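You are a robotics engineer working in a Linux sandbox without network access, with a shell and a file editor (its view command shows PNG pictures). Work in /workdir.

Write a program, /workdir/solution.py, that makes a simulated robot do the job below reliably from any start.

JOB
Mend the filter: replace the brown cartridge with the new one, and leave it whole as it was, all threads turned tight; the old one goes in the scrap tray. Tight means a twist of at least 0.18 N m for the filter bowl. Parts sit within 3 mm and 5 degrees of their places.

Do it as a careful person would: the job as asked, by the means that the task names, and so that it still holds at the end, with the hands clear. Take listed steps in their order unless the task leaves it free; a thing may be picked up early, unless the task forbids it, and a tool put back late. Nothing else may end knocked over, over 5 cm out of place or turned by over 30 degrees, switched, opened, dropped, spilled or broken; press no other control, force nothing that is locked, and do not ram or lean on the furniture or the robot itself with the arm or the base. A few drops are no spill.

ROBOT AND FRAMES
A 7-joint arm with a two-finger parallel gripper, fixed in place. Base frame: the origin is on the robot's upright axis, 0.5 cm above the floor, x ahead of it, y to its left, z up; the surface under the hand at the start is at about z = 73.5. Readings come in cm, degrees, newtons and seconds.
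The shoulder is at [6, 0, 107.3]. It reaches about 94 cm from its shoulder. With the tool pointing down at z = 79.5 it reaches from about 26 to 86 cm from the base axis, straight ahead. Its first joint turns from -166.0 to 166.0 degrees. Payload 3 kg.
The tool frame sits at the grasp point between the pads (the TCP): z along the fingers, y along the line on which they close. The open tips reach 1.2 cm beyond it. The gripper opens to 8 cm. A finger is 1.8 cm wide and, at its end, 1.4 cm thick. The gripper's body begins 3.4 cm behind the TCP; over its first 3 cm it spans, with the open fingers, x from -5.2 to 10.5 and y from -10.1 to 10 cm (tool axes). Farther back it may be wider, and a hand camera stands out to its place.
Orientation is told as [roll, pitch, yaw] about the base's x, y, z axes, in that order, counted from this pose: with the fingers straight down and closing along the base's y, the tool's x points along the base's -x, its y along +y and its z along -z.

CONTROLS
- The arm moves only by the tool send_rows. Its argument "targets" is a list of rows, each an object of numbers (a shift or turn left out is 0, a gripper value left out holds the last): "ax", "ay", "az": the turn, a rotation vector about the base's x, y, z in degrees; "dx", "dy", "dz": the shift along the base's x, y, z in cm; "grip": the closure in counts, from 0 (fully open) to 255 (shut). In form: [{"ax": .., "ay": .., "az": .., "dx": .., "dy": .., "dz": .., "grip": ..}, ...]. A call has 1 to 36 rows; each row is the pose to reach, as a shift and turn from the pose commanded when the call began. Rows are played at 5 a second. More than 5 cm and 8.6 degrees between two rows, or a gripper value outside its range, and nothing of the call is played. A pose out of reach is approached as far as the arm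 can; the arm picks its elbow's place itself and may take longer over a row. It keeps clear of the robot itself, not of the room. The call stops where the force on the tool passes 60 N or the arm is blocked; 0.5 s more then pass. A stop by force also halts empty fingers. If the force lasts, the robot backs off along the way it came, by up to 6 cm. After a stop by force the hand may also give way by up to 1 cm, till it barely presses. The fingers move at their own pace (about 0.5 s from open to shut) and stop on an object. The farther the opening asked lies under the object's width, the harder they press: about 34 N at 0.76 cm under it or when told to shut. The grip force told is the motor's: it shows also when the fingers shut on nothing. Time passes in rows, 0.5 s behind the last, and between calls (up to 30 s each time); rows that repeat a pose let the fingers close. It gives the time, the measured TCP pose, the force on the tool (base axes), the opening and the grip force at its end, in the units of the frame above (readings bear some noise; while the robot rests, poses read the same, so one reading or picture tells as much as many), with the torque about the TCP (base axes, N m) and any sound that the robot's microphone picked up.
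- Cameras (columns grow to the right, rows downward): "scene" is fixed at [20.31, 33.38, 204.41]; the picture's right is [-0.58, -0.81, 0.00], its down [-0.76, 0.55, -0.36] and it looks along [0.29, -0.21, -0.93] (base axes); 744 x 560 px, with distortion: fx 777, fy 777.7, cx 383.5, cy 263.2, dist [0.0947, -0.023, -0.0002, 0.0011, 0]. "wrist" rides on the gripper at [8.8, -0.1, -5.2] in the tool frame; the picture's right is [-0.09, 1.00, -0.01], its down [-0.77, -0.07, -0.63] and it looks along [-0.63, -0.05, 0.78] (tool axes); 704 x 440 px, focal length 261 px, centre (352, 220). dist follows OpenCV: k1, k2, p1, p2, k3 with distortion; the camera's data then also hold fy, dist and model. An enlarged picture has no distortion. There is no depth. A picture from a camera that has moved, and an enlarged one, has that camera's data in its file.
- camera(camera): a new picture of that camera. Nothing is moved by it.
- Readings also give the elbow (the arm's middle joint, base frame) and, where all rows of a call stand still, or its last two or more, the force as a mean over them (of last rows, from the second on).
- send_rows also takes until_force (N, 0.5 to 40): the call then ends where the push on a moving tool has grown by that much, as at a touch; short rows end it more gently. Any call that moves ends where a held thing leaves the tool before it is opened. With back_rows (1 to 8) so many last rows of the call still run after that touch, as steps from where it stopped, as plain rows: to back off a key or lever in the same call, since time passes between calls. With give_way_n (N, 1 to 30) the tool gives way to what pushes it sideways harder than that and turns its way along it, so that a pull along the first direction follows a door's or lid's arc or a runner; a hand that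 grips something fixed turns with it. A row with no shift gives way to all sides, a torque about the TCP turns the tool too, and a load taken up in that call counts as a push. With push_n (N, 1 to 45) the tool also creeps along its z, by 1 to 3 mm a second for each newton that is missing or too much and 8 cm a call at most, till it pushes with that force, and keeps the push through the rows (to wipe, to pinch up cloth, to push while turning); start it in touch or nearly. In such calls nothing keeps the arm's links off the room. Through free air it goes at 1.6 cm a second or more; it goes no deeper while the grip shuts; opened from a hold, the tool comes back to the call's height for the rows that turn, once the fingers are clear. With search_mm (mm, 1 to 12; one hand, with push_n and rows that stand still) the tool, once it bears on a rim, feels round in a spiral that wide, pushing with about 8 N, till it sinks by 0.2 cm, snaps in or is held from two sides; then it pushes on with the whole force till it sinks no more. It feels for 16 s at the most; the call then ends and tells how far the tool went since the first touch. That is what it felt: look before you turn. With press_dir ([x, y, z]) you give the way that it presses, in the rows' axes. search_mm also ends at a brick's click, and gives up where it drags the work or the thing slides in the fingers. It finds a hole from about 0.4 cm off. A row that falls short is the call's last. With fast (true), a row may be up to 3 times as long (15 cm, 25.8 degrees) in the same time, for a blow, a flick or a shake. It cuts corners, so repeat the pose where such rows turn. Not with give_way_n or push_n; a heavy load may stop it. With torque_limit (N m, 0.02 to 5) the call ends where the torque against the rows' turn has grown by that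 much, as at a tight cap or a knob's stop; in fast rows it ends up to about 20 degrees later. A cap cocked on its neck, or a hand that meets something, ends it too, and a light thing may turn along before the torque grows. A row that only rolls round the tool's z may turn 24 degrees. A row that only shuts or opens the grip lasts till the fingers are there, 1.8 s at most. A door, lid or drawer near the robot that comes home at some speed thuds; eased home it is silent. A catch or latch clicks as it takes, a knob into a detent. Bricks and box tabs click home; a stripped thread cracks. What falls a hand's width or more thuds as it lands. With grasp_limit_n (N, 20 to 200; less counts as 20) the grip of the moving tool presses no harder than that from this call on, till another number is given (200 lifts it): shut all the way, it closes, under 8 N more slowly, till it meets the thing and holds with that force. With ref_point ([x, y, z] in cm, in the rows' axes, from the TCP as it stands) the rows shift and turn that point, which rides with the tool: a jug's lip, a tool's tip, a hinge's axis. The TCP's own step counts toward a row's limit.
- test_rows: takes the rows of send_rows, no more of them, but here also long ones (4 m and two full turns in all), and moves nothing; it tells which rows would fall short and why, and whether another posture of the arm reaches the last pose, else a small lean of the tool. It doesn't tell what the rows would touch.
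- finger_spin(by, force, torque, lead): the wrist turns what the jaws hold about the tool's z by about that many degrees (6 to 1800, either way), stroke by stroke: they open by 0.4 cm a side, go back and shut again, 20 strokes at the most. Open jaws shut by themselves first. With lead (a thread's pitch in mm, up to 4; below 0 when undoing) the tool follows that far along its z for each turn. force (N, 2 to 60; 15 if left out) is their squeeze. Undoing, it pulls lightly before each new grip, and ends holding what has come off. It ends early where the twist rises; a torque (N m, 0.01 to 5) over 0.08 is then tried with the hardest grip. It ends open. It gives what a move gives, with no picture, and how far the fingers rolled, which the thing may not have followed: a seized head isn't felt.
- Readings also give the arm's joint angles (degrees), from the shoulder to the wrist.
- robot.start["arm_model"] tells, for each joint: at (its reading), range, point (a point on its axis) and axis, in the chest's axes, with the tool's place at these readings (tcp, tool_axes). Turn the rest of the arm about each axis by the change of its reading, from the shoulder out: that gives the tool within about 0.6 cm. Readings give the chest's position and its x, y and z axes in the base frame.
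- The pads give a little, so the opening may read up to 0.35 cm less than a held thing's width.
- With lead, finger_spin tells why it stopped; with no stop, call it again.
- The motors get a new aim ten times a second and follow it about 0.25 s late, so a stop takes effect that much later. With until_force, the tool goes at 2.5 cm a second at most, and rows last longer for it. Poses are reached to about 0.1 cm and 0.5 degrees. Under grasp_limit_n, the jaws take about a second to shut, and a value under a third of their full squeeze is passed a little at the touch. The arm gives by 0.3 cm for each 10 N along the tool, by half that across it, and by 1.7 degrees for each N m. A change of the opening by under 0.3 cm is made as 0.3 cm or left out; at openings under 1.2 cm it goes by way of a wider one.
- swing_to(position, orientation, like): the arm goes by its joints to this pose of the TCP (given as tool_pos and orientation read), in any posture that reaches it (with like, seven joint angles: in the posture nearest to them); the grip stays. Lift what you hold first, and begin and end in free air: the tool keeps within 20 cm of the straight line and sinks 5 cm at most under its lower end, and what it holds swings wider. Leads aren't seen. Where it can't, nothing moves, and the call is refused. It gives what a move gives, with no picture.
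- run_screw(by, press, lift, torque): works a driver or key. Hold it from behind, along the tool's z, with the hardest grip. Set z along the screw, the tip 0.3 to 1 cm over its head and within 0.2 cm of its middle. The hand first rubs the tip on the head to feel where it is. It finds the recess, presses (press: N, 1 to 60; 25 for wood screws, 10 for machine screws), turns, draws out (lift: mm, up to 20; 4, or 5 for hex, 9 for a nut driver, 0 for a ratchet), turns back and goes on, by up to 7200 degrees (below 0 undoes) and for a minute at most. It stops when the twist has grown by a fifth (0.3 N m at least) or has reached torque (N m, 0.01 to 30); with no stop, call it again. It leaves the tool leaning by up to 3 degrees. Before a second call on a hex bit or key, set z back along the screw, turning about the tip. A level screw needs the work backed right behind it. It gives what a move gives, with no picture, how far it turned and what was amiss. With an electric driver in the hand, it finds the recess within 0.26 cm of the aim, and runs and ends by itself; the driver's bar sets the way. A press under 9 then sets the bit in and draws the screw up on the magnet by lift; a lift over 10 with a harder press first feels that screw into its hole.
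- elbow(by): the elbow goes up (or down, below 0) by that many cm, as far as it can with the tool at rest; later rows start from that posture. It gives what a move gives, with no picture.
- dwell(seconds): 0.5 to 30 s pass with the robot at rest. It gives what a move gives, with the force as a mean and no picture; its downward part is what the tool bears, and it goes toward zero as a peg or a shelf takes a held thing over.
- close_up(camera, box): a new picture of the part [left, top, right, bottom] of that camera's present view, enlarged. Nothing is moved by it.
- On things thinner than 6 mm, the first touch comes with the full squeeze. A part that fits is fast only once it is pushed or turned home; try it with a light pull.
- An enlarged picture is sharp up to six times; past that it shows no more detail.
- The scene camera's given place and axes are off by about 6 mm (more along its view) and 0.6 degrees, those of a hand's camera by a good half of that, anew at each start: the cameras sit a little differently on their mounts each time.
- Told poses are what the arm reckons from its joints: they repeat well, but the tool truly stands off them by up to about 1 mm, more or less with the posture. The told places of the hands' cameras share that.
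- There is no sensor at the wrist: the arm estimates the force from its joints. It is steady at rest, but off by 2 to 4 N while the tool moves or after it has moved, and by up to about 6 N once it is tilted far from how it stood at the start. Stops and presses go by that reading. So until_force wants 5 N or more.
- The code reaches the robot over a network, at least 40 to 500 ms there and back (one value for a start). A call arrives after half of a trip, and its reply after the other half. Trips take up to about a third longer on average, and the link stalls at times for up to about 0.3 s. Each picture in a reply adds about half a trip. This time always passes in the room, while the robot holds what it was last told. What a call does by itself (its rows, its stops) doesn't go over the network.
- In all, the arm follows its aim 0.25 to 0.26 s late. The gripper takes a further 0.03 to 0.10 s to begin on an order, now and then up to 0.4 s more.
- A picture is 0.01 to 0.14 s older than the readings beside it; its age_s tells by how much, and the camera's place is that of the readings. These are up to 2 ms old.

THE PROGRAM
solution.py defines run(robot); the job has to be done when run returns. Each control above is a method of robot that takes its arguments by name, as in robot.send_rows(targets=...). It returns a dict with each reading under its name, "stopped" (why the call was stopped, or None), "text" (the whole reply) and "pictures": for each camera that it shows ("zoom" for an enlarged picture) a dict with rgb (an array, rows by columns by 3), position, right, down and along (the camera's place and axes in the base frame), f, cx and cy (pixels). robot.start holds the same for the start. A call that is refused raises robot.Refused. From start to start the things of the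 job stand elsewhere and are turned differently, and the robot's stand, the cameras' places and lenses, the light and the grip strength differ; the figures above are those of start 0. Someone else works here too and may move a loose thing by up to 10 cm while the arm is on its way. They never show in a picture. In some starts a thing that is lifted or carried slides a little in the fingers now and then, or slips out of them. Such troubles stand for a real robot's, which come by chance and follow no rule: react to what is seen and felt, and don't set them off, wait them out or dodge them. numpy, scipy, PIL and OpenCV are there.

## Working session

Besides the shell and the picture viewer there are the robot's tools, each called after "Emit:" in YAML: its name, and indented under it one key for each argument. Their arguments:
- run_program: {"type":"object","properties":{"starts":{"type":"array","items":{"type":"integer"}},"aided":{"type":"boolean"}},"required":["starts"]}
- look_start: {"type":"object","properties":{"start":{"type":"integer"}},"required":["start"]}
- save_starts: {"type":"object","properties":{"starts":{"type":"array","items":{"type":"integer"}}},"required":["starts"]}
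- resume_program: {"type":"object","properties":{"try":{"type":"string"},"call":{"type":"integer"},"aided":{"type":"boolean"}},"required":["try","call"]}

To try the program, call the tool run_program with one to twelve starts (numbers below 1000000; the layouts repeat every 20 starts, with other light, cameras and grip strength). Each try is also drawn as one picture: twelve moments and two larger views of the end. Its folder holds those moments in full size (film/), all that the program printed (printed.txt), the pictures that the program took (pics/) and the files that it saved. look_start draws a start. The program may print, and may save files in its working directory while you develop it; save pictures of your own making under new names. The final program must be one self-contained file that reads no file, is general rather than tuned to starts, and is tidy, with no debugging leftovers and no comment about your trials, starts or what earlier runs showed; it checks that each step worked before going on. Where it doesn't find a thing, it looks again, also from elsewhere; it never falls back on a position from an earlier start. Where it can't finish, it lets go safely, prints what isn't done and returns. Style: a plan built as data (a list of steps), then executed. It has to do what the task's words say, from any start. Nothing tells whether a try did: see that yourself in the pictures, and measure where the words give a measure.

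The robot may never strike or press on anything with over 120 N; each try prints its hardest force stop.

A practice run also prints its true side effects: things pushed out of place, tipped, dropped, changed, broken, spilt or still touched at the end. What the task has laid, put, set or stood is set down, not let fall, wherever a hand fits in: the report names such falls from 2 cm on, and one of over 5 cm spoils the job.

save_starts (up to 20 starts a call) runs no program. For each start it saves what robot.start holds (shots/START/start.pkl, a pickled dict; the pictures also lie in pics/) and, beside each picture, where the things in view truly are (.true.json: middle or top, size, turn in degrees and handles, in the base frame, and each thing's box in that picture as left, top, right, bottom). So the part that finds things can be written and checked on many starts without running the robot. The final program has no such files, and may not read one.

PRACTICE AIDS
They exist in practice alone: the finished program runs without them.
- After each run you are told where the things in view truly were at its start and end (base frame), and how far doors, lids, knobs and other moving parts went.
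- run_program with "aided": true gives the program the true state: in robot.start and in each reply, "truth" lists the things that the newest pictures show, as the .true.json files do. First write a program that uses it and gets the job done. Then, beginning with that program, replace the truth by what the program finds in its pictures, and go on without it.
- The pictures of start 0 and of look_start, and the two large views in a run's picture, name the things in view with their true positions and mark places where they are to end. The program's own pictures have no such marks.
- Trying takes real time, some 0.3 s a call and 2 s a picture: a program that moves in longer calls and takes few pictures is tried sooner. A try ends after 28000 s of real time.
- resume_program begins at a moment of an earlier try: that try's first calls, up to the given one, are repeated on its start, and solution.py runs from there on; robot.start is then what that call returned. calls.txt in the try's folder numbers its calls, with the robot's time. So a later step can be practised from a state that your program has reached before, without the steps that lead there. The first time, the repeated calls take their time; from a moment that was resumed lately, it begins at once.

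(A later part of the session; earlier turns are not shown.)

```bash
cd /workdir/dev && cat p2.py p3.py
```

```text
# ---------------------------------------------------------------- the arm

class Trouble(Exception):
    """A step went wrong in a way that another attempt may put right."""


def block(xs, ys, zs):
    """Points that fill a box."""
    ticks = [np.linspace(a, b, 2 + int(abs(b - a) / 3.5)) for a, b in (xs, ys, zs)]
    return np.stack(np.meshgrid(*ticks), -1).reshape(-1, 3)


def finger_sweep(opening):
    """Points on the way of the finger tips as they close from this opening."""
    across = np.linspace(-1, 1, 17) * (opening / 2 + 1.5)
    return np.array([(x, y, z) for x in (-.9, .9) for y in across for z in (-1.2, 1.2)])


def hand_hulls(opening):
    """Convex pieces of the hand that its own camera sees, in the tool frame."""
    tip, neck, root = (block((-x, x), (opening / 2 + a, opening / 2 + b), (z, z)) for x, a, b, z in
                       ((1., -.05, 1.5, 1.3), (1., -.05, 1.6, -1.2), (1.7, 1., 3.3, -3.6)))
    fingers = [np.r_[tip, neck], np.r_[neck, root]]
    return fingers + [f * [1, -1, 1] for f in fingers] + [block((-3, 3), (-10, 10), (-3.6, -4.6))]


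HAND_BODY = np.r_[block((-3, 3), (-10.1, 10.1), (-3.4, -10)),
                  block((3, 10.7), (-2.5, 2.5), (-3.4, -8)),
                  block((-5.2, -3), (-2, 2), (-3.4, -8)),
                  block((-4.5, 4.5), (-4.5, 4.5), (-13, -25))]
FINGER_TIP = 1.22           # how far the tips reach beyond the TCP
WRIST_BACK, WRIST_ASIDE = 20.7, 8.8
WRIST_REACH = 70.8
SPIN_RANGE = (-106, 196)    # turn of the hand about the upright, from pointing away from the shoulder
SQUEEZE, HARD_SQUEEZE = 30, 50


def attitude(yaw, lean=0.):
    """Tool axes for fingers down, leaning about the closing line; lean > 0 lowers the camera."""
    return turn(yaw * UP) @ turn([0, -lean, 0]) @ FINGERS_DOWN


class Arm:
    """Moves the robot to poses in the base frame and keeps track of what was commanded."""

    def __init__(self, robot):
        self.robot = robot
        self.reading = robot.start
        self.aim = self.pos, self.rot
        self.shoulder = (np.array(robot.start['chest position'])
                         + np.array(robot.start['arm_model']['point'][1]) @ robot.start['chest axes'])

    @property
    def pos(self):
        return np.array(self.reading['tool_pos'], float)

    @property
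    def rot(self):
        return Rotation.from_euler('xyz', self.reading['orientation'], degrees=True).as_matrix() @ FINGERS_DOWN

    @property
    def opening(self):
        return self.reading['gripper_width']

    @property
    def push(self):
        return self.reading['ft_force'][2]

    @property
    def twist(self):
        return self.reading['torque'][2]

    def outward(self, pos):
        return bearing(pos - self.shoulder)

    def split(self, pos, rot):
        """The spin of a tool pose, counted as in SPIN_RANGE, and its lean as a rotation vector."""
        lean = unit(np.cross(-UP, rot[:, 2])) * angle_between(-UP, rot[:, 2])
        spin = bearing(turn(-lean) @ -rot[:, 0]) - self.outward(pos)
        return (spin + 135) % 360 - 135, lean

    def wrist(self, pos, rot):
        back = pos - WRIST_BACK * rot[:, 2]
        sideways = np.cross(UP, unit(level(back - self.shoulder)))
        return back + WRIST_ASIDE * unit(np.cross(sideways, rot[:, 2]))

    def overreach(self, pos, rot):
        return max(0., np.linalg.norm(self.wrist(pos, rot) - self.shoulder) - WRIST_REACH)

    def send(self, poses, **options):
        """Plays poses as rows; returns why they were stopped, or None."""
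        names = 'dx', 'dy', 'dz', 'ax', 'ay', 'az'
        rows = [dict(zip(names, np.r_[pos - self.aim[0], turn_between(self.aim[1], rot)].tolist()))
                for pos, rot in poses]
        try:
            self.reading = self.robot.send_rows(targets=rows, **options)
        except self.robot.Refused as refusal:
            raise Trouble(f'a move was refused: {refusal}') from refusal
        stopped = self.reading['stopped'] or ('out of reach' if 'out of reach' in self.reading['text'] else None)
        astray = np.linalg.norm(self.pos - poses[-1][0]) > .5 + .03 * np.linalg.norm(self.reading['ft_force'])
        self.aim = (self.pos, self.rot) if stopped or astray else poses[-1]
        note('astray') if astray and not stopped else None
        return stopped

    def follow(self, poses, **options):
        while poses:
            swept = np.cumsum([np.linalg.norm(turn_between(a[1], b[1]))
                               for a, b in zip([self.aim] + poses, poses[:36])])
            count = int((swept < 179).sum())
            stopped = self.send(poses[:count], **options)
            if stopped:
                return stopped
            poses = poses[count:]
        return None

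    @staticmethod
    def between(start, end, step, angle_step=8.):
        shift, swing = end[0] - start[0], turn_between(start[1], end[1])
        count = int(np.ceil(max(np.linalg.norm(shift) / step, np.linalg.norm(swing) / angle_step, 1)))
        return [(start[0] + shift * k / count, turn(swing * k / count) @ start[1]) for k in range(1, count + 1)]

    def move(self, pos=None, rot=None, step=2., angle_step=8., **options):
        end = self.aim[0] if pos is None else pos, self.aim[1] if rot is None else rot
        return self.follow(self.between(self.aim, end, step, angle_step), **options)

    def rise(self, by, step=2., **options):
        return self.move(self.aim[0] + by * UP, step=step, **options)

    def arc(self, pos, rot):
        """Poses from the present one to this one, round the base and within the wrist's range."""
        def polar(p, r):
            spin, lean = self.split(p, r)
            return np.r_[self.outward(p), gap(p, self.shoulder), p[2], spin, lean]

        a, b = polar(*self.aim), polar(pos, rot)
        d = b - a
        length = np.hypot(np.radians(d[0]) * max(a[1], b[1]), d[1])
        count = int(np.ceil(max(length / 2.5, (abs(d[0] + d[3]) + np.linalg.norm(d[4:])) / 7.5, 1)))
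        return [(level(self.shoulder) + c[1] * heading(c[0]) + c[2] * UP, turn(c[4:]) @ attitude(c[0] + c[3]))
                for c in np.linspace(a, b, count + 1)]

    def grip(self, opening, rows=1):
        widths = np.linspace(self.opening, min(opening, 8.), rows + 1)[1:].clip(0, 8)
        self.reading = self.robot.send_rows(targets=[{'grip': int(round(255 * (1 - w / 8)))} for w in widths],
                                            grasp_limit_n=SQUEEZE)
        if self.reading['stopped']:
            self.aim = self.pos, self.rot

    def wait(self, seconds):
        self.reading = self.robot.dwell(seconds=seconds)


class Eyes:
    """Takes pictures; corrects the place of the hand's camera once that has been measured."""

    def __init__(self, arm):
        self.arm = arm
        self.cast = None
        self.mount_error = np.zeros(6)

    def scene(self):
        return View(self.arm.robot.camera(camera='scene')['pictures']['scene'])

    def hand(self, picture=None):
        view = View(picture or self.arm.robot.camera(camera='wrist')['pictures']['wrist'], self.cast)
        view.told = view.eye, view.axes, self.arm.rot
        self.correct(view, self.mount_error)
        for hull in hand_hulls(self.arm.opening):
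            corners = view.project(self.arm.pos + hull @ self.arm.rot.T).astype(np.int32)
            cv2.fillConvexPoly(view.free, cv2.convexHull(corners), 0)
        return view

    @staticmethod
    def correct(view, error):
        eye, axes, tool = view.told
        view.eye, view.axes = eye + tool @ error[:3], turn(error[3:]) @ axes


# ---------------------------------------------------------------- the bench

SURE = {BOWL: .38, COVER: .45, OLD: .42, NEW: .52}   # scores from which a part counts as seen


def outside(*excesses):
    """Signed distance from a solid, given by how far a point lies beyond each of its bounds."""
    excess = np.stack(excesses)
    return np.linalg.norm(excess.clip(0), axis=0) + excess.max(0).clip(None, 0)


def tilt_of(pose):
    return angle_between(pose.axis, UP)


def upright(pose):
    return tilt_of(pose) < 35


class Bench:
    """What stands where, as far as it is known."""

    def __init__(self, centre):
        self.centre = centre    # where the filter's axis meets the table
        self.scale = 1.07
        self.tray = None
        self.leaflet = None
        self.poses = {}

    @property
    def table(self):
        return self.centre[2]

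    def shape(self, part):
        return sized(SHAPES[part], self.scale)

    def length(self, part):
        return LENGTH[part] * self.scale

    def radius(self, part):
        return max(b.radius for b in self.shape(part))

    def seat(self, part):
        return Pose(self.centre + SEAT_HEIGHT[part] * self.scale * UP, UP)

    def middle(self, part, pose):
        return pose.foot + pose.axis * self.length(part) / 2

    def on_filter(self, pose):
        return gap(pose.foot, self.centre) < 2.5

    def foot_height(self, part, axis):
        """How high the middle of the foot is when the part rests on a level surface."""
        return max(b.radius * gap(axis, 0) - z * axis[2] for b in self.shape(part) for z in (b.low, b.high))

    def surface(self, part, pose):
        """Points all over a part."""
        across = np.linalg.svd(pose.axis[None])[2][1:]
        ring = heading(np.arange(0, 360, 30))[:, :2] @ across
        return np.concatenate([pose.foot + z * pose.axis + b.radius * ring for b in self.shape(part)
                               for z in np.linspace(b.low, b.high, 2 + int((b.high - b.low) / 3))])

    def beyond_tray_rim(self, points):
        sides = self.tray[1:3] - self.tray[:2]
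        excess = abs((points - self.tray.mean(0)) @ unit(sides).T) - np.linalg.norm(sides, axis=1) / 2
        return outside(excess[..., 0], excess[..., 1])

    def beyond_leaflet(self, points):
        if self.leaflet is None:
            return np.full(points.shape[:-1], np.inf)
        foot, normal, side, half_width = self.leaflet
        return outside((points - foot) @ normal, abs((points - foot) @ side) - half_width,
                       points[..., 2] - self.table - LEAFLET_HEIGHT)

    def beyond_pipes(self, points):
        """The filter's pipes run out to both sides, roughly along the leaflet."""
        out = gap(points, self.centre)
        aside = out if self.leaflet is None else abs((points - self.centre) @ self.leaflet.side)
        ahead = np.sqrt(abs(out ** 2 - aside ** 2))
        return outside(out - 7 * self.scale, points[..., 2] - self.table - 3 * self.scale, ahead - .45 * aside - 1.3)

    def clearance(self, points, without=None):
        """The distance of each point from the nearest thing on the table."""
        height = points[..., 2] - self.table
        distances = [self.beyond_pipes(points), self.beyond_leaflet(points)]
        for part, pose in {**self.poses, HEAD: self.seat(HEAD)}.items():
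            if part != without:
                along = (points - pose.foot) @ pose.axis
                out = np.linalg.norm(points - pose.foot - along[..., None] * pose.axis, axis=-1)
                distances.append(outside(out - self.radius(part), -along, along - self.length(part)))
        if self.tray is not None:
            distances.append(outside(abs(self.beyond_tray_rim(points) + .25) - .9, height - TRAY_HEIGHT - .5))
        return np.min(distances, 0)

    def see_tray(self, view):
        """Notes where the tray stands; tells whether the view shows it."""
        tray = find_tray(view, self.table)
        if tray is not None:
            self.tray = tray
        return tray is not None

    def see_near(self, part, pose, view, reach=1.5):
        """The part close to where it is expected, or None."""
        feet = grid(pose.foot, reach, .2)
        axes = [turn(swing * UP) @ pose.axis for swing in ((0,) if upright(pose) else (-24, -12, 0, 12, 24))]
        feet = np.concatenate([feet + (pose.axis - axis) * self.length(part) / 2 for axis in axes])
        score, found = search(self.shape(part), feet, np.repeat(axes, len(feet) // len(axes), 0), [view], .2,
                              rise=.15, tilt=0. if tilt_of(pose) < 1 else 4., tries=3)
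        note('near', part, score, found)
        return found if score > SURE[part] else None

    def fit_on_filter(self, part, views):
        """The part is taken to sit straight and centred, unless another pose fits clearly better."""
        shape, heights = self.shape(part), self.seat(part).foot + np.arange(0, 2.5, .1)[:, None] * UP
        best = search(shape, heights, UP, views, .1, rise=.1)
        aside = search(shape, np.concatenate([grid(h, .7, .3) for h in heights[::3]]), UP, views, .3, rise=.3)
        best = aside if aside[0] > best[0] + .08 else best
        cocked = settle(shape, best[1], views, (.5, .5, .5), 5.)
        return cocked if tilt_of(cocked[1]) > 4 and cocked[0] > best[0] + .05 else best

    def see_on_filter(self, part, view):
        """The part in or just above its seat, or None."""
        score, found = self.fit_on_filter(part, [view])
        note('on filter', part, score, found)
        return found if score > SURE[part] - .08 else None

    def see_anywhere(self, part, views, around, reach, tilts=None, not_at=()):
        """The part on the filter or in any way in which it may rest on the table, or None."""
        results = [self.fit_on_filter(part, views)]
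        places = grid(level(around) + (self.table + .1) * UP, reach, .5)
        places = places[(self.clearance(places + 3.6 * UP, part) > 0) & (self.beyond_leaflet(places) > .3)]
        for place in not_at:
            places = places[gap(places, place) > 2]
        for tilt in tilts or RESTING_TILTS[part]:
            turns = np.arange(0, 1 if tilt % 180 == 0 else 180 if part in (OLD, NEW) else 360, 15)
            axes = np.sin(np.radians(tilt)) * heading(turns) + np.cos(np.radians(tilt)) * UP
            shifts = [self.foot_height(part, axis) * UP - level(axis) * self.length(part) / 2 for axis in axes]
            score, found = search(self.shape(part), np.concatenate([places + shift for shift in shifts]),
                                  np.repeat(axes, len(places), 0), views, .5, rise=.2, tilt=4. * (tilt > 0), tries=6)
            results.append((score - .1 * (tilt > 0 and part != BOWL), found))
            if max(score for score, _ in results) > SURE[part] + .2:
                break
        score, found = max(results, key=first)
        note('anywhere', part, [r[0] for r in results], found)
        return self.above_table(part, found, views[0]) if score > SURE[part] else None

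    def above_table(self, part, pose, view):
        """A pose that seems to dip into the table is drawn out of it along the line of sight."""
        depth = max(0., self.table + self.foot_height(part, pose.axis) - pose.foot[2])
        sight = view.eye - pose.foot
        return Pose(pose.foot + sight * depth / sight[2], pose.axis)
```

```bash
cd /workdir/dev && cat p1.py; cat build.sh dbg.py proxy.py summ.py ed.py
```

```text
"""Replace the cartridge of the mister filter.

Lengths are in cm, angles in degrees, and places are in the base frame.  The parts are
modelled as stacks of cylinders, whose outlines are matched with the edges in the pictures.
The job itself is the list PLAN at the end of the file.
"""
from collections import namedtuple
from functools import lru_cache
from itertools import chain
from operator import itemgetter

import cv2
import numpy as np
from scipy.spatial.transform import Rotation

UP = np.array([0., 0., 1.])
FINGERS_DOWN = np.diag([-1., 1., -1.])
first = itemgetter(0)

# ---------------------------------------------------------------- shapes

Band = namedtuple('Band', 'radius low high colour weight solid', defaults=(1., True))
Pose = namedtuple('Pose', 'foot axis')
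Leaflet = namedtuple('Leaflet', 'foot normal side half_width')

BOWL, COVER, OLD, NEW = 'filter bowl', 'cartridge cover', 'brown cartridge', 'new cartridge'
HEAD = 'filter head'

# Proportions only: their common scale is measured on the filter.
SHAPES = {
    BOWL: (Band(1.56, 9.3, 10.74, 'blue', 1.5), Band(2.66, .05, 1.2, 'blue', .6, solid=False),
           Band(2.57, 1.2, 8.9, 'any', .15, solid=False)),
    COVER: (Band(2.09, 0., 1.02, 'green'), Band(.62, 1.1, 2.3, 'green', .4)),
    OLD: (Band(1.8, 0., 7., 'brown'), Band(.72, 0., 7., 'dark', .4, solid=False)),
    NEW: (Band(1.8, 0., 7., 'white'), Band(.72, 0., 7., 'dark', solid=False)),
    HEAD: (Band(3.15, .3, 3.55, 'blue', .7), Band(2.22, 3.75, 4.85, 'blue', .2)),
}
LENGTH = {BOWL: 10.8, COVER: 2.3, OLD: 7., NEW: 7., HEAD: 5.4}
SEAT_HEIGHT = {BOWL: 3.77, COVER: 10., OLD: 3.7, NEW: 3.7, HEAD: 0.}
RESTING_TILTS = {BOWL: (0, 90), COVER: (0, 90, 138, 180), OLD: (0, 90), NEW: (0, 90)}
LEAFLET_WIDTH, LEAFLET_HEIGHT, TRAY_HEIGHT = 47., 30., 3.6


def sized(shape, scale, lift=0.):
    return tuple(b._replace(radius=b.radius * scale, low=(b.low + lift) * scale,
                            high=(b.high + lift) * scale) for b in shape)


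def assembly(parts, scale):
    return sum((sized(SHAPES[part], scale, SEAT_HEIGHT[part]) for part in parts), ())


def unit(v):
    return v / np.maximum(np.linalg.norm(v, axis=-1, keepdims=True), 1e-9)


def level(v):
    return np.asarray(v) * [1., 1., 0.]


def gap(a, b):
    """Distance as seen from above."""
    return np.linalg.norm(level(np.subtract(a, b)), axis=-1)


def heading(angle):
    a = np.radians(angle)
    return np.stack([np.cos(a), np.sin(a), 0 * a], -1)


def bearing(v):
    return np.degrees(np.arctan2(v[1], v[0]))


def angle_between(a, b):
    return np.degrees(np.arccos(np.clip(np.dot(a, b), -1, 1)))


def turn(vector):
    return Rotation.from_rotvec(vector, degrees=True).as_matrix()


def turn_between(start, end):
    return Rotation.from_matrix(end @ start.T).as_rotvec(degrees=True)


def aligning(a, b):
    """The shortest turn that takes one direction to another."""
    return turn(unit(np.cross(a, b)) * angle_between(a, b))


def grid(centre, reach, step):
    """Level points that cover a disc."""
    ticks = np.arange(-(reach // step), reach // step + 1) * step
    points = np.stack(np.meshgrid(ticks, ticks, [0.]), -1).reshape(-1, 3)
    return centre + points[gap(points, 0) <= reach]


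# ---------------------------------------------------------------- pictures

def ramp(x, low, high):
    return np.clip((x - low) / (high - low), 0, 1)


def sample(image, pixels):
    """Bilinear samples at an (n, m, 2) array of pixels; zero outside the image."""
    pixels = pixels.astype(np.float32)
    return np.concatenate([cv2.remap(image, pixels[k:k + 30000], None, cv2.INTER_LINEAR)
                           for k in range(0, len(pixels), 30000)])


class View:
    """A picture with its camera, its colours and its edges."""

    def __init__(self, picture, cast=None):
        self.rgb = np.asarray(picture['rgb'])
        self.eye = np.array(picture['position'], float)
        self.axes = np.array([picture['right'], picture['down'], picture['along']], float)
        self.focal = np.array([picture['f'], picture.get('fy', picture['f'])])
        self.centre = np.array([picture['cx'], picture['cy']]) - .5
        self.dist = np.array(picture.get('dist', np.zeros(5)), float)
        self.free = np.zeros(self.rgb.shape[:2], np.float32)
        self.free[3:-3, 3:-3] = 1
        log = np.log(cv2.GaussianBlur(self.rgb.astype(np.float32), (0, 0), 1.) + 4)
        self.light = log.mean(2)
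        tint = log - self.light[..., None]
        self.cast = np.median(tint[::4, ::4], axis=(0, 1)) if cast is None else cast
        self.tint = tint - self.cast
        root = np.exp(log / 2)
        self.gx, self.gy = cv2.Sobel(root, -1, 1, 0) / 8, cv2.Sobel(root, -1, 0, 1) / 8
        xx, yy, xy = (self.gx ** 2).sum(2), (self.gy ** 2).sum(2), (self.gx * self.gy).sum(2)
        self.grain = 6 * np.median(xx + yy) + .002
        self.edges = np.dstack([xx - yy, 2 * xy]) / (xx + yy + self.grain)[..., None]
        self.cache = {}

    def project(self, points):
        local = (points - self.eye) @ self.axes.T
        xy = local[..., :2] / np.maximum(local[..., 2:], .1)
        if self.dist.any():
            r2 = np.minimum((xy ** 2).sum(-1, keepdims=True), .8)
            xy = xy * (1 + self.dist[0] * r2 + self.dist[1] * r2 ** 2)
        return xy * self.focal + self.centre

    def rays(self, pixels):
        xy = ((pixels - self.centre) / self.focal).reshape(-1, 1, 2)
        xy = cv2.undistortPoints(xy, np.eye(3), self.dist)[:, 0]
        return unit(np.c_[xy, np.ones(len(xy))] @ self.axes)

    def colour(self, name):
        """How much each pixel has this colour, from 0 to 1."""
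        red, blue = self.tint[..., 0] - self.tint[..., 1], self.tint[..., 2] - self.tint[..., 1]
        if name == 'blue':
            return ramp(blue - red, .12, .3) * ramp(blue, 0., .12)
        if name == 'green':
            return ramp(-red, .1, .25) * ramp(-blue, .03, .14)
        if name == 'brown':
            return ramp(red, .05, .15) * ramp(-red, -.75, -.6) * ramp(-blue, .06, .18)
        if name == 'red':
            return ramp(red, .4, .6) * ramp(red + blue, .2, .4)
        if name == 'white':
            return ramp(-np.hypot(red, blue), -.45, -.28)
        if name == 'dark':
            around = cv2.morphologyEx(self.light, cv2.MORPH_CLOSE, np.ones((61, 61), np.uint8))
            return ramp(around - self.light, .25, .55)
        return np.ones_like(red)

    def beside(self, name):
        """Where an edge may belong to something of this colour."""
        if name not in self.cache:
            self.cache[name] = self.free * cv2.dilate(cv2.blur(self.colour(name), (3, 3)),
                                                      np.ones((5, 5), np.uint8))
        return self.cache[name]

    def edges_of(self, name, blur):
        if (name, blur) not in self.cache:
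            edges = self.edges * self.beside(name)[..., None]
            self.cache[name, blur] = cv2.GaussianBlur(edges, (0, 0), blur) if blur else edges
        return self.cache[name, blur]


@lru_cache(maxsize=64)
def template(shape, count):
    """Rows of band, radius, height, angle and flank (-1, 1, or 0 on a rim) along the outline."""
    rows = []
    for k, b in enumerate(shape):
        angles = (np.arange(count) + .5) * 2 * np.pi / count
        steps = int(np.clip(round(count * (b.high - b.low) / (6 * b.radius), 3), 1, count))
        rows += [(k, b.radius, z, a, 0) for z in (b.low, b.high) for a in angles]
        rows += [(k, b.radius, b.low + (b.high - b.low) * (i + .5) / steps, 0, flank)
                 for i in range(steps) for flank in (-1, 1)]
    return np.array(rows).T


def outline(shape, feet, axes, view, count, occlude=True):
    """Pixels, unit normals, weights and bands of the outline, for many poses at once."""
    band, radius, z, angle, flank = template(shape, count)
    feet = np.atleast_2d(feet)
    axes = np.broadcast_to(axes, feet.shape)
    rise = ((view.eye - feet) * axes).sum(1, keepdims=True)
    across = view.eye - feet - rise * axes
    away = np.linalg.norm(across, axis=1, keepdims=True) + 1e-9
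    frames = np.stack([across / away, np.cross(axes, across / away), axes], 1)
    angle = angle + flank * np.arccos(np.minimum(radius / away, 1))
    x, y = radius * np.cos(angle), radius * np.sin(angle)
    points = feet[:, None] + np.stack([x, y, z + 0 * x], -1) @ frames
    pixels = view.project(points)
    if not occlude:
        return pixels
    tangents = unit(np.stack([-y * (flank == 0), x * (flank == 0), flank + 0 * x], -1)) @ frames
    normals = unit(view.project(points + .01 * tangents) - pixels)[..., ::-1] * [1, -1]
    foreshortening = 1 - (tangents * unit(points - view.eye)).sum(-1) ** 2
    edge_on = np.where(flank == 0, ramp(abs(rise - z) / away, -.1, .3), 1)
    weights = np.array([b.weight for b in shape])[band.astype(int)] * foreshortening * edge_on
    a, half = (away - x) ** 2 + y ** 2, x * away - radius ** 2
    for b in shape:
        if b.solid:
            root = np.sqrt(np.maximum(half ** 2 - a * (radius ** 2 - (b.radius - .02) ** 2), 0))
            ends = (b.low + .02 - z) / (rise - z + 1e-9), (b.high - .02 - z) / (rise - z + 1e-9)
            enter = np.maximum((-half - root) / a, np.maximum(np.minimum(*ends), 0))
            weights *= enter >= np.minimum((-half + root) / a, np.maximum(*ends))
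    return pixels, normals, weights, band


def match(shape, feet, axes, views, slack=0., count=24):
    """The share of the outline that lies along edges of the right colour, for each pose."""
    feet = np.atleast_2d(feet)
    axes = np.broadcast_to(axes, feet.shape)
    found, seen, whole = np.zeros((3, len(feet)))
    for view in views:
        blur = round(slack * view.focal[0] / np.linalg.norm(feet.mean(0) - view.eye))
        for k in range(0, len(feet), 2000):
            batch = slice(k, k + 2000)
            pixels, normals, weights, band = outline(shape, feet[batch], axes[batch], view, count)
            nx, ny = normals[..., 0], normals[..., 1]
            wanted = np.stack([nx * nx - ny * ny, 2 * nx * ny], -1) * weights[..., None]
            for i, b in enumerate(shape):
                edges = sample(view.edges_of(b.colour, blur), pixels[:, band == i])
                found[batch] += (edges * wanted[:, band == i]).sum((1, 2))
            seen[batch] += (sample(view.free, pixels) * weights).sum(1)
            whole[batch] += weights.sum(1)
    return found / np.maximum(seen, .7 * whole / len(views))


def snap(shape, pose, view, reach):
    """Pairs outline points with the nearest strong edge within `reach` cm of them."""
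    pixels, normals, weights, band = outline(shape, *pose, view, 36)
    pixels, normals, weights = pixels[0], normals[0], weights[0]
    span = max(2., reach * view.focal[0] / np.linalg.norm(pose.foot - view.eye))
    steps = np.linspace(-span, span, 2 * int(3 * span) + 1)
    probes = pixels[:, None] + steps[:, None] * normals[:, None]
    gx, gy = sample(view.gx, probes), sample(view.gy, probes)
    nx, ny = normals[:, 0, None, None], normals[:, 1, None, None]
    strength = np.sqrt(np.maximum(((gx * nx + gy * ny) ** 2 - (gx * ny - gy * nx) ** 2).sum(2), 0))
    for i, b in enumerate(shape):
        strength[band == i] *= sample(view.beside(b.colour), probes[band == i]) > .4
    peaks = np.zeros_like(strength)
    inner = strength[:, 1:-1]
    peaks[:, 1:-1] = inner * (inner >= strength[:, :-2]) * (inner >= strength[:, 2:])
    trust = peaks ** 2 / (peaks ** 2 + view.grain)
    best = (trust * peaks ** .25 * np.exp(-(steps / span) ** 2)).argmax(1)
    rows = np.arange(len(best))
    return probes[rows, best], normals * np.sqrt(weights * trust[rows, best])[:, None]


def refine(model, spread, reaches=(.4, .2, .1), first_pairs=None):
    """Fits the numbers x of model(x) -> (shape, pose, views); `spread` is how far each may stray."""
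    spread = np.array(spread, float)
    x = np.zeros(len(spread))

    def misses(y):
        shape, pose, views = model(y * spread)
        return np.concatenate([((outline(shape, *pose, view, 36, False)[0] - edge) * normal).sum(1)
                               for view, (edge, normal) in zip(views, pairs)])

    for k, reach in enumerate(reaches):
        shape, pose, views = model(x * spread)
        given = first_pairs and k == 0
        pairs = first_pairs if given else [snap(shape, pose, view, reach) for view in views]
        off = misses(x)
        slopes = np.array([misses(x + .01 * e) - off for e in np.eye(len(x))]).T / .01
        step = 0 * x
        for width in np.geomspace(50 if given else 15 * reach, 5 * reach, 8):
            weighted = slopes.T / (width ** 2 + (off + slopes @ step) ** 2)
            step = -np.linalg.solve(weighted @ slopes + np.eye(len(x)), weighted @ off + x)
        x = x + step
    return x * spread


def filling(band, pose, view):
    """How much of the inside of a band's outline has the band's colour."""
    rim = outline((band,), *pose, view, 12, False)[0]
    inside = rim.mean(0) + (rim - rim.mean(0)) * np.array([.3, .6, .8])[:, None, None]
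    return sample(view.beside(band.colour), inside).sum() / (sample(view.free, inside).sum() + 1)


def settle(shape, pose, views, spread, tilt=0.):
    """The pose near `pose` that fits the pictures best, and its score."""
    middle = max(b.high for b in shape) / 2

    def moved(x):
        axis = turn(x[3:]) @ pose.axis if tilt else pose.axis
        return Pose(pose.foot + x[:3] + middle * (pose.axis - axis), axis)

    best = moved(refine(lambda x: (shape, moved(x), views), list(spread) + [tilt] * 3 * (tilt > 0)))
    filled = max(filling(shape[0], best, view) for view in views)
    return match(shape, *best, views)[0] * ramp(filled, -.2, .7), best


def search(shape, feet, axes, views, step, rise=.05, tilt=0., tries=4):
    """The best of many poses, which lie about `step` apart, and its score."""
    axes = np.broadcast_to(axes, feet.shape)
    middles = feet + axes * (shape[0].low + shape[0].high) / 2
    hint = sum(sample(cv2.dilate(view.beside(shape[0].colour), np.ones((15, 15), np.uint8)),
                      view.project(middles[:, None]))[:, 0] for view in views) > .5
    if len(feet) > 1000:
        feet, axes, middles = feet[hint], axes[hint], middles[hint]
    if not len(feet):
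        return 0., None
    scores = match(shape, feet, axes, views, step / 2, 12)
    results = []
    while len(results) < tries and scores.max() > -1:
        k = scores.argmax()
        results.append(settle(shape, Pose(feet[k], axes[k]), views, (step, step, rise), tilt))
        scores[(np.linalg.norm(middles - middles[k], axis=1) < 3 * step) & (axes @ axes[k] > .9)] = -1
    return max(results, key=first)


def find_tray(view, table):
    """The corners of the red tray, or None."""
    red = (view.colour('red') * view.free > .5).astype(np.uint8)
    red = cv2.morphologyEx(red, cv2.MORPH_OPEN, np.ones((5, 5), np.uint8))
    trays = []
    for contour in cv2.findContours(red, cv2.RETR_EXTERNAL, cv2.CHAIN_APPROX_SIMPLE)[0]:
        rays = view.rays(cv2.convexHull(contour)[:, 0].astype(float))
        if len(rays) < 4 or rays[:, 2].max() > -.15:
            continue
        at_base, at_rim = ((view.eye + rays * (table + z - view.eye[2]) / rays[:, 2:])[:, :2].astype(np.float32)
                           for z in (1., TRAY_HEIGHT - .3))
        area, footprint = cv2.intersectConvexConvex(at_base, at_rim)
        box = cv2.minAreaRect(footprint) if area > 1 else None
        if box and 10 < min(box[1]) < 15.5 and 13.5 < max(box[1]) < 20:
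            inside = cv2.drawContours(0 * red, [contour], 0, 1, -1) > 0
            redness = np.median(view.tint[inside][:, 0] - view.tint[inside][:, 1])
            trays.append((redness, np.c_[cv2.boxPoints(box), [table] * 4]))
    return max(trays, key=first)[1] if trays else None


def stereo_points(left, right):
    """The places of the printed marks that both views show."""
    sift = cv2.SIFT_create(contrastThreshold=.02)
    (keys_a, marks_a), (keys_b, marks_b) = (
        sift.detectAndCompute(cv2.cvtColor(v.rgb, cv2.COLOR_RGB2GRAY), v.free.astype(np.uint8))
        for v in (left, right))
    matches = cv2.BFMatcher().knnMatch(marks_a, marks_b, k=2) if min(len(keys_a), len(keys_b)) > 2 else []
    pairs = [m for m, n in matches if m.distance < .8 * n.distance]
    if not pairs:
        return np.zeros((0, 3))
    a = left.rays(np.array([keys_a[m.queryIdx].pt for m in pairs]))
    b = right.rays(np.array([keys_b[m.trainIdx].pt for m in pairs]))
    across, base = np.cross(a, b), right.eye - left.eye
    depth = (np.cross(base, b) * across).sum(1) / ((across ** 2).sum(1) + 1e-12)
    return (left.eye + a * depth[:, None])[(abs(unit(across) @ base) < .2) & (depth > 10) & (depth < 80)]


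def find_leaflet(views, table):
    """The leaflet's sloping face, or None."""
    points = np.concatenate([stereo_points(a, b) for a, b in zip(views, views[1:])])
    points = points[points[:, 2] > table + 2]
    if len(points) < 15:
        return None
    trios = points[np.random.default_rng(0).integers(len(points), size=(400, 3))]
    normals = unit(np.cross(trios[:, 1] - trios[:, 0], trios[:, 2] - trios[:, 0]))
    on_plane = abs(((points - trios[:, :1]) * normals[:, None]).sum(2)) < .4
    counts = on_plane.sum(1) * (gap(normals, 0) > .7)
    if counts.max() < 15:
        return None
    face = points[on_plane[counts.argmax()]]
    normal = np.linalg.svd(face - face.mean(0))[2][2]
    normal *= np.sign(normal @ (views[0].eye - face[0]))
    side = unit(np.cross(UP, normal))
    slope = np.cross(normal, side)
    foot = face.mean(0) - slope * (face[:, 2].mean() - table) / slope[2]

    # The sheet ends at the outermost lines that run up its slope.
    low, high = np.percentile((face - foot) @ side, [5, 95])
    offsets = np.arange(high - LEAFLET_WIDTH, low + LEAFLET_WIDTH, .1)
    lines = foot + offsets[:, None, None] * side + np.arange(1, 10, .5)[:, None] * slope
    strength = 0
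    for view in views:
        pixels = view.project(lines)
        tx, ty = unit(pixels[:, -1] - pixels[:, 0]).T
        edges = sample(view.edges_of('any', 0), pixels).mean(1)
        strength = np.maximum(strength, edges[:, 0] * (ty * ty - tx * tx) - edges[:, 1] * 2 * tx * ty)
    borders = offsets[strength > .65]
    if not len(borders) or np.ptp(borders) < .75 * LEAFLET_WIDTH:
        borders = offsets
    return Leaflet(foot + side * (borders[0] + borders[-1]) / 2, normal, side, np.ptp(borders) / 2 + 1)
#!/bin/bash
# build.sh dev [extra files] | final
cd /workdir/dev
if [ "$1" = final ]; then cat p1.py p2.py p3.py p4.py p5.py | grep -v '^ *note(' > ../solution.py
else shift; cat p1.py p2.py p3.py p4.py p5.py dbg.py "$@" proxy.py > ../solution.py; fi
python3 -m py_compile ../solution.py && wc -l ../solution.py

KEEP_TRUTH=False
def instrument():
    plain=note
    def fmt(a):
        if isinstance(a,Pose): return 'P(%s t%.1f b%d)'%(np.round(a.foot,2).tolist(),tilt_of(a),bearing(a.axis))
        if isinstance(a,(float,np.floating,list,np.ndarray)): return str(np.round(np.array(a,float),2).tolist()).replace(' ','')
        return str(a)
    def n(*a):
        ex=''
        if len(a)>3 and isinstance(a[1],str) and a[1] in TRUTH and isinstance(a[3],Pose):
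            t=TRUTH[a[1]]; ex='err '+fmt(a[3].foot+a[3].axis*t['size'][2]/2-t['centre'])+' tt%s'%t['tilt']
        plain(*map(fmt,a),ex)
    globals()['note']=n

# ---- development wrapper: logs every call and picture ----
_plain_run = run
def run(robot):
    import pickle, traceback, builtins
    log=open('log.txt','w'); shots=[]; T={}; state={'last':robot.start,'n':0}
    short={'new cartridge':'N','brown cartridge':'O','cartridge cover':'C','filter bowl':'B','scrap tray':'T','leaflet':'L'}
    def truth(r):
        out=[]
        for t in r.get('truth') or []:
            if 'centre' not in t or t['name'] not in short: continue
            o=T.get(t['name'])
            if o is None or np.abs(np.subtract(o['centre'],t['centre'])).max()>0.05 or o['tilt']!=t['tilt'] or abs(o['yaw']-t['yaw'])>0.5:
                out.append('%s%s t%s y%d'%(short[t['name']],t['centre'],t['tilt'],t['yaw']))
            T[t['name']]=t
        return ' '.join(out).replace(', ',',')
    def keep(r):
        for c,p in (r.get('pictures') or {}).items():
            p=dict(p); p['rgb']=cv2.imencode('.png',p['rgb'],[cv2.IMWRITE_PNG_COMPRESSION,1])[1]; l=state['last']
            shots.append(dict(n=state['n'],cam=c,pic=p,p=np.array(l['tool_pos']),o=l['orientation'],w=l['gripper_width'],T=dict(T),tag=state.get('tag')))
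    class Proxy:
        start={k:v for k,v in robot.start.items() if k!='truth' or KEEP_TRUTH}; Refused=robot.Refused
        def __getattr__(s,name):
            def call(**kw):
                r=getattr(robot,name)(**kw); state['n']+=1
                st=[f.name for f in traceback.extract_stack() if f.name not in ('send','follow','move','go','attempt','run','<module>')]; state['tag']='/'.join(st[-4:])
                a={k:(np.round(v,1).tolist() if k=='ref_point' else v) for k,v in kw.items() if k not in('targets','box')}
                if 'targets' in kw: a['n']=len(kw['targets'])
                line='%d %s %s %s'%(state['n'],'/'.join(st[-4:-1]),name if name!='send_rows' else '',' '.join('%s=%s'%(k[:5],v) for k,v in a.items()))
                if 'tool_pos' in r:
                    state['last']=r
                    ex=[l[:80] for l in r['text'].split('\n') if not l.startswith(('time_s','tool_pos','orient','ft_force','torque:','gripper_w','grip_force','joint angles','elbow','chest','joints allow','mean force','stops so far'))]
                    line+=(' t%s %s %s F%s Tz%s w%s g%s j7:%s'%(r['time_s'],r['tool_pos'],r['orientation'],r['ft_force'],r['torque'][2],r['gripper_width'],r['grip_force'],r['joint angles'][6])).replace(', ',',')+(' '+str(ex) if ex else '')
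                print(line,'|',truth(r),file=log,flush=True); keep(r)
                return r if KEEP_TRUTH else {k:v for k,v in r.items() if k!='truth'}
            return call
    globals()['note']=lambda *a: print('#',*a,file=log,flush=True)
    globals()['TRUTH']=T
    print(truth(robot.start),file=log); keep(robot.start)
    if 'instrument' in globals(): instrument()
    try: _plain_run(Proxy())
    finally: pickle.dump(shots,open('all.pkl','wb'))
# summ.py RUNPREFIX : end state, troubles and loud events of logged runs
import sys,glob,re,ast,numpy as np
for d in sorted(glob.glob(f'/workdir/runs/{sys.argv[1]}*'),key=lambda d:int(d.split('start')[-1])):
    L=open(d+'/log.txt').read().split('\n'); first={}; last={}
    for l in L:
        if l.startswith('#'): continue
        for m in re.finditer(r'([BCONTL])(\[[-\d.,]+\]) t(\d+) y(-?\d+)',l.split('|')[-1]):
            v=np.array(ast.literal_eval(m[2])+[int(m[3])]); first.setdefault(m[1],v); last[m[1]]=v
    t=[float(x) for x in re.findall(r' t(\d+\.\d) ','\n'.join(L))]
    e=lambda a,b: (np.round(last[a]-first[b],1)+0).tolist() if a in last and b in first else None
    print(d.split('/')[-1],'t',t[-1] if t else 0,'calls',len(t),'B',e('B','B'),'C',e('C','C'),'N',e('N','O'),'T',e('T','T'),[l[2:] for l in L if l.startswith('# twist')][-1:])
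    for l in open(d+'/printed.txt').read().strip().split('\n'):
        if 'is mended' not in l: print('    ',l[:170])
    for l in L:
        if re.search('heard|passed its limit|out of reach|left the tool|blocked',l): print('    !',' '.join(l.split()[:2]),re.findall(r"\['.*",l)[0][:150] if "['" in l else l[:150])
def sub(f,a,b,n=1):
    s=open(f).read(); assert s.count(a)==n,(f,a,s.count(a)); open(f,'w').write(s.replace(a,b))
def span(f,a,b,new):
    s=open(f).read(); i=s.index(a); j=s.index(b,i) if b else len(s); open(f,'w').write(s[:i]+new+s[j:])
```

```bash
cd /workdir/dev && cat x1.py; cat drop.py; cat lg.sh; ls ../runs | tail -30; ls ../runs/026_start41
```

```text
KEEP_TRUTH=True
def run(robot):
    arm=Arm(robot)
    arm.rise(-.3)
    for a in range(5):
        arm.move(arm.aim[0]+2*heading(144),step=.4,until_force=12)
    arm.rise(1.2,step=.3); arm.wait(2)

# forced drops: (part, step name in the stack, share of the way, tilt before letting go)
SCENES=[(OLD,'scrap_old',.5,35),(BOWL,'fit_load',.1,35),(COVER,'park',.6,50),(BOWL,'park',.9,35),(COVER,'fit_load',.8,30),(BOWL,'park',.9,35)]
PICK=None
def _harness():
    import traceback
    plain=Arm.follow; st={}
    init=Handler.__init__
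    def new_init(self,robot):
        init(self,robot); st['h']=self; st['rng']=np.random.default_rng(int(abs(sum(robot.start['tool_pos'])*1000)))
        st['scene']=SCENES[st['rng'].integers(len(SCENES))]; print('SCENE',st['scene'])
    Handler.__init__=new_init
    def follow(self,poses,**o):
        h=st['h']; names=[f.name for f in traceback.extract_stack()]; part,where,share,tilt=st['scene']
        if 'done' not in st and h.held and h.held.part==part and where in names and names[-2]=='travel':
            st['done']=1; k=max(1,int(len(poses)*share)); plain(self,poses[:k])
            p,r=self.aim
            if tilt:
                opts=[turn(tilt*heading(a))@r for a in st['rng'].uniform(0,360,30)]
                r2=max(opts,key=lambda q:min(2,*h.room(p,q,h.tool_points(self.opening,h.held)))-self.overreach(p,q))
                plain(self,self.between(self.aim,(p,r2),1))
            d=poses[min(k,len(poses)-1)][0]-p
            self.robot.send_rows(targets=[{'grip':0,'dx':float(d[0]),'dy':float(d[1])}]); self.aim=(p+level(d),self.aim[1])
            plain(self,self.between(self.aim,(self.aim[0]+4*UP,r),2)); self.grip(0)
            return 'the held thing left the tool'
        return plain(self,poses,**o)
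    Arm.follow=follow
_harness()
#!/bin/bash
# lg.sh RUN from to
awk -v a=$2 -v b=$3 '{if ($1 ~ /^[0-9]+$/) n=$1; if (n>=a && n<=b) print}' /workdir/runs/$1/log.txt | sed -E 's/_run_module_as_main\/|_run_code\///g; s/ j7:[-0-9.]+//; s/; the com[^]]*//; s/the force on the tool changed by as much as was asked/touch/; s/cartridge cover/C/; s/brown cartridge/O/; s/new cartridge/N/; s/filter bowl/B/; s/camera camer=//' | cut -c1-240
022_start35
022_start36
022_start37
022_start38
022_start39
023_start33
024_start32
025_start32
025_start33
025_start34
025_start40
025_start41
025_start42
025_start43
025_start44
025_start45
025_start46
025_start47
025_start48
026_start41
026_start42
026_start49
026_start50
026_start51
026_start52
026_start53
026_start54
026_start55
026_start56
027_start41
all.pkl
calls.txt
film
film.png
log.txt
pics
printed.txt
solution.py
```

View /workdir/runs/026_start41/film.png

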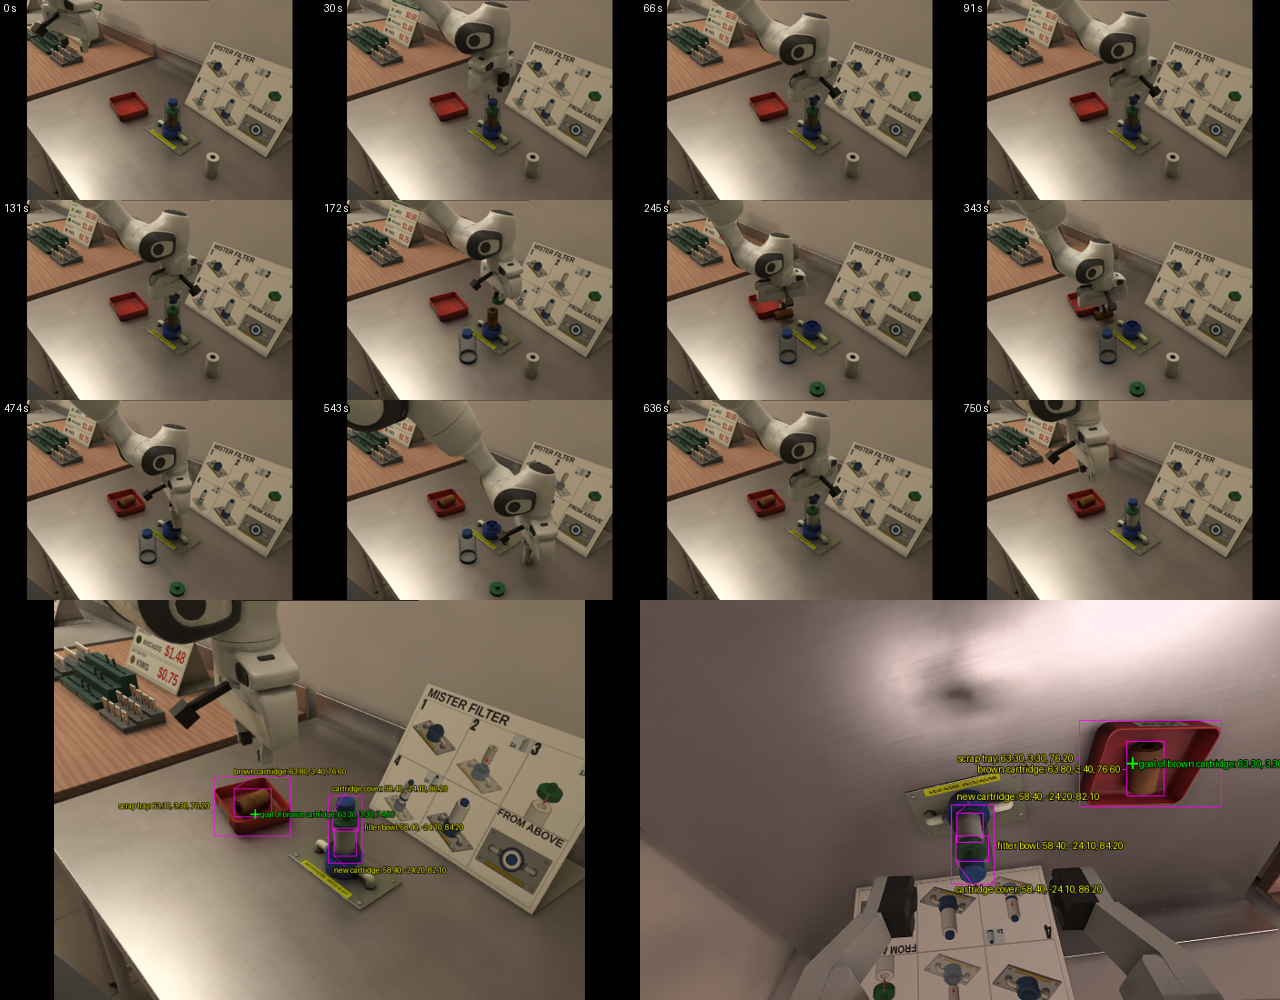

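```bash
cd /workdir && cat runs/026_start41/printed.txt; grep -n "roll_clear\|fit_load" runs/026_start41/log.txt | cut -c1-60 | awk -F: '{print $2}' | awk '{print $1,$2}' | awk 'NR%6==1' | head -40; cat runs/027_start41/log.txt | cut -c1-250
```

```text
Trying to put the brown cartridge in the scrap tray: the brown cartridge slipped out of the fingers.
Trying to put the new cartridge in: the new cartridge does not go onto its seat.
The filter is mended.
133 make_room/roll_clear/grip
139 pick_up/make_room/roll_clear
145 pick_up/make_room/roll_clear
151 make_room/roll_clear/lower
157 make_room/roll_clear/rise
167 make_room/roll_clear/lower
173 make_room/roll_clear/rise
179 pick_up/make_room/roll_clear
185 pick_up/make_room/roll_clear
195 pick_up/make_room/roll_clear
201 make_room/roll_clear/lower
207 make_room/roll_clear/rise
213 pick_up/make_room/roll_clear
219 pick_up/make_room/roll_clear
229 pick_up/make_room/roll_clear
235 pick_up/make_room/roll_clear
241 pick_up/make_room/roll_clear
247 make_room/roll_clear/lower
283 install/fit_load/travel
289 install/fit_load/press_home
295 install/fit_load/press_home
301 install/fit_load/press_home
307 install/fit_load/press_home
313 _run_code/install/fit_load
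319 install/fit_load/press_home
325 _run_code/install/fit_load
331 install/fit_load/press_home
361 fit_load/lift_off/rise
367 install/fit_load/press_home
373 fit_load/let_go/rise
386 fit_load/look_at_load/hand
392 install/fit_load/press_home
398 fit_load/let_go/rise
411 fit_load/look_at_load/hand
417 fit_load/let_go/rise
423 install/fit_load/hand
N[49.5,-44.3,78.1] t0 y-69 C[38.3,-39.0,75.6] t0 y-129 B[43.6,-24.2,80.1] t0 y132 O[59.2,-10.9,76.2] t90 y-125 T[61.7,0.5,76.2] t0 y-117 L[82.0,-39.9,87.4] t0 y-108
1 _run_module_as_main/_run_code/rise  n=1 t225.6 [59.37,-10.6,79.32] [-0.1,-0.1,54.2] F[-0.6,1.0,6.9] Tz0.1 w0.0 g28.5 j7:-67.0 | 
2 _run_module_as_main/_run_code  until=12 n=5 t227.2 [57.85,-9.56,79.33] [-0.1,0.0,54.1] F[1.0,-1.6,7.1] Tz0.22 w0.0 g28.8 j7:-66.0 | O[57.7,-9.9,76.2] t90 y-125
3 _run_module_as_main/_run_code  until=12 n=5 t228.8 [56.2,-8.36,79.31] [-0.1,0.0,54.1] F[0.6,-3.5,6.4] Tz0.11 w0.0 g28.6 j7:-65.0 | O[56.0,-8.7,76.2] t90 y-125
4 _run_module_as_main/_run_code  until=12 n=5 t230.4 [54.66,-7.24,79.33] [-0.2,-0.1,54.1] F[2.4,-2.9,6.4] Tz0.06 w0.0 g28.4 j7:-63.9 | O[54.5,-7.5,76.2] t90 y-125
5 _run_module_as_main/_run_code  until=12 n=5 t232.1 [53.0,-5.97,79.32] [-0.1,0.0,54.1] F[1.1,-1.6,8.2] Tz-0.06 w0.0 g28.5 j7:-62.6 | O[52.8,-6.3,76.2] t90 y-125
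6 _run_module_as_main/_run_code  until=12 n=5 t233.7 [51.42,-4.88,79.33] [-0.2,-0.1,54.1] F[2.5,-2.6,5.9] Tz-0.06 w0.0 g28.4 j7:-61.3 | O[51.2,-5.2,76.2] t90 y-125
7 _run_module_as_main/_run_code/rise  n=5 t235.3 [51.22,-4.75,80.24] [0.0,0.0,54.1] F[-0.5,-0.3,0.2] Tz-0.21 w0.0 g28.7 j7:-61.2 | O[51.0,-5.2,76.2] t90 y-125
8 _run_module_as_main/_run_code/wait dwell secon=2 t238.0 [51.22,-4.75,80.23] [0.0,0.0,54.1] F[-0.5,-0.3,0.3] Tz-0.21 w0.0 g28.4 j7:-61.2 | 
```

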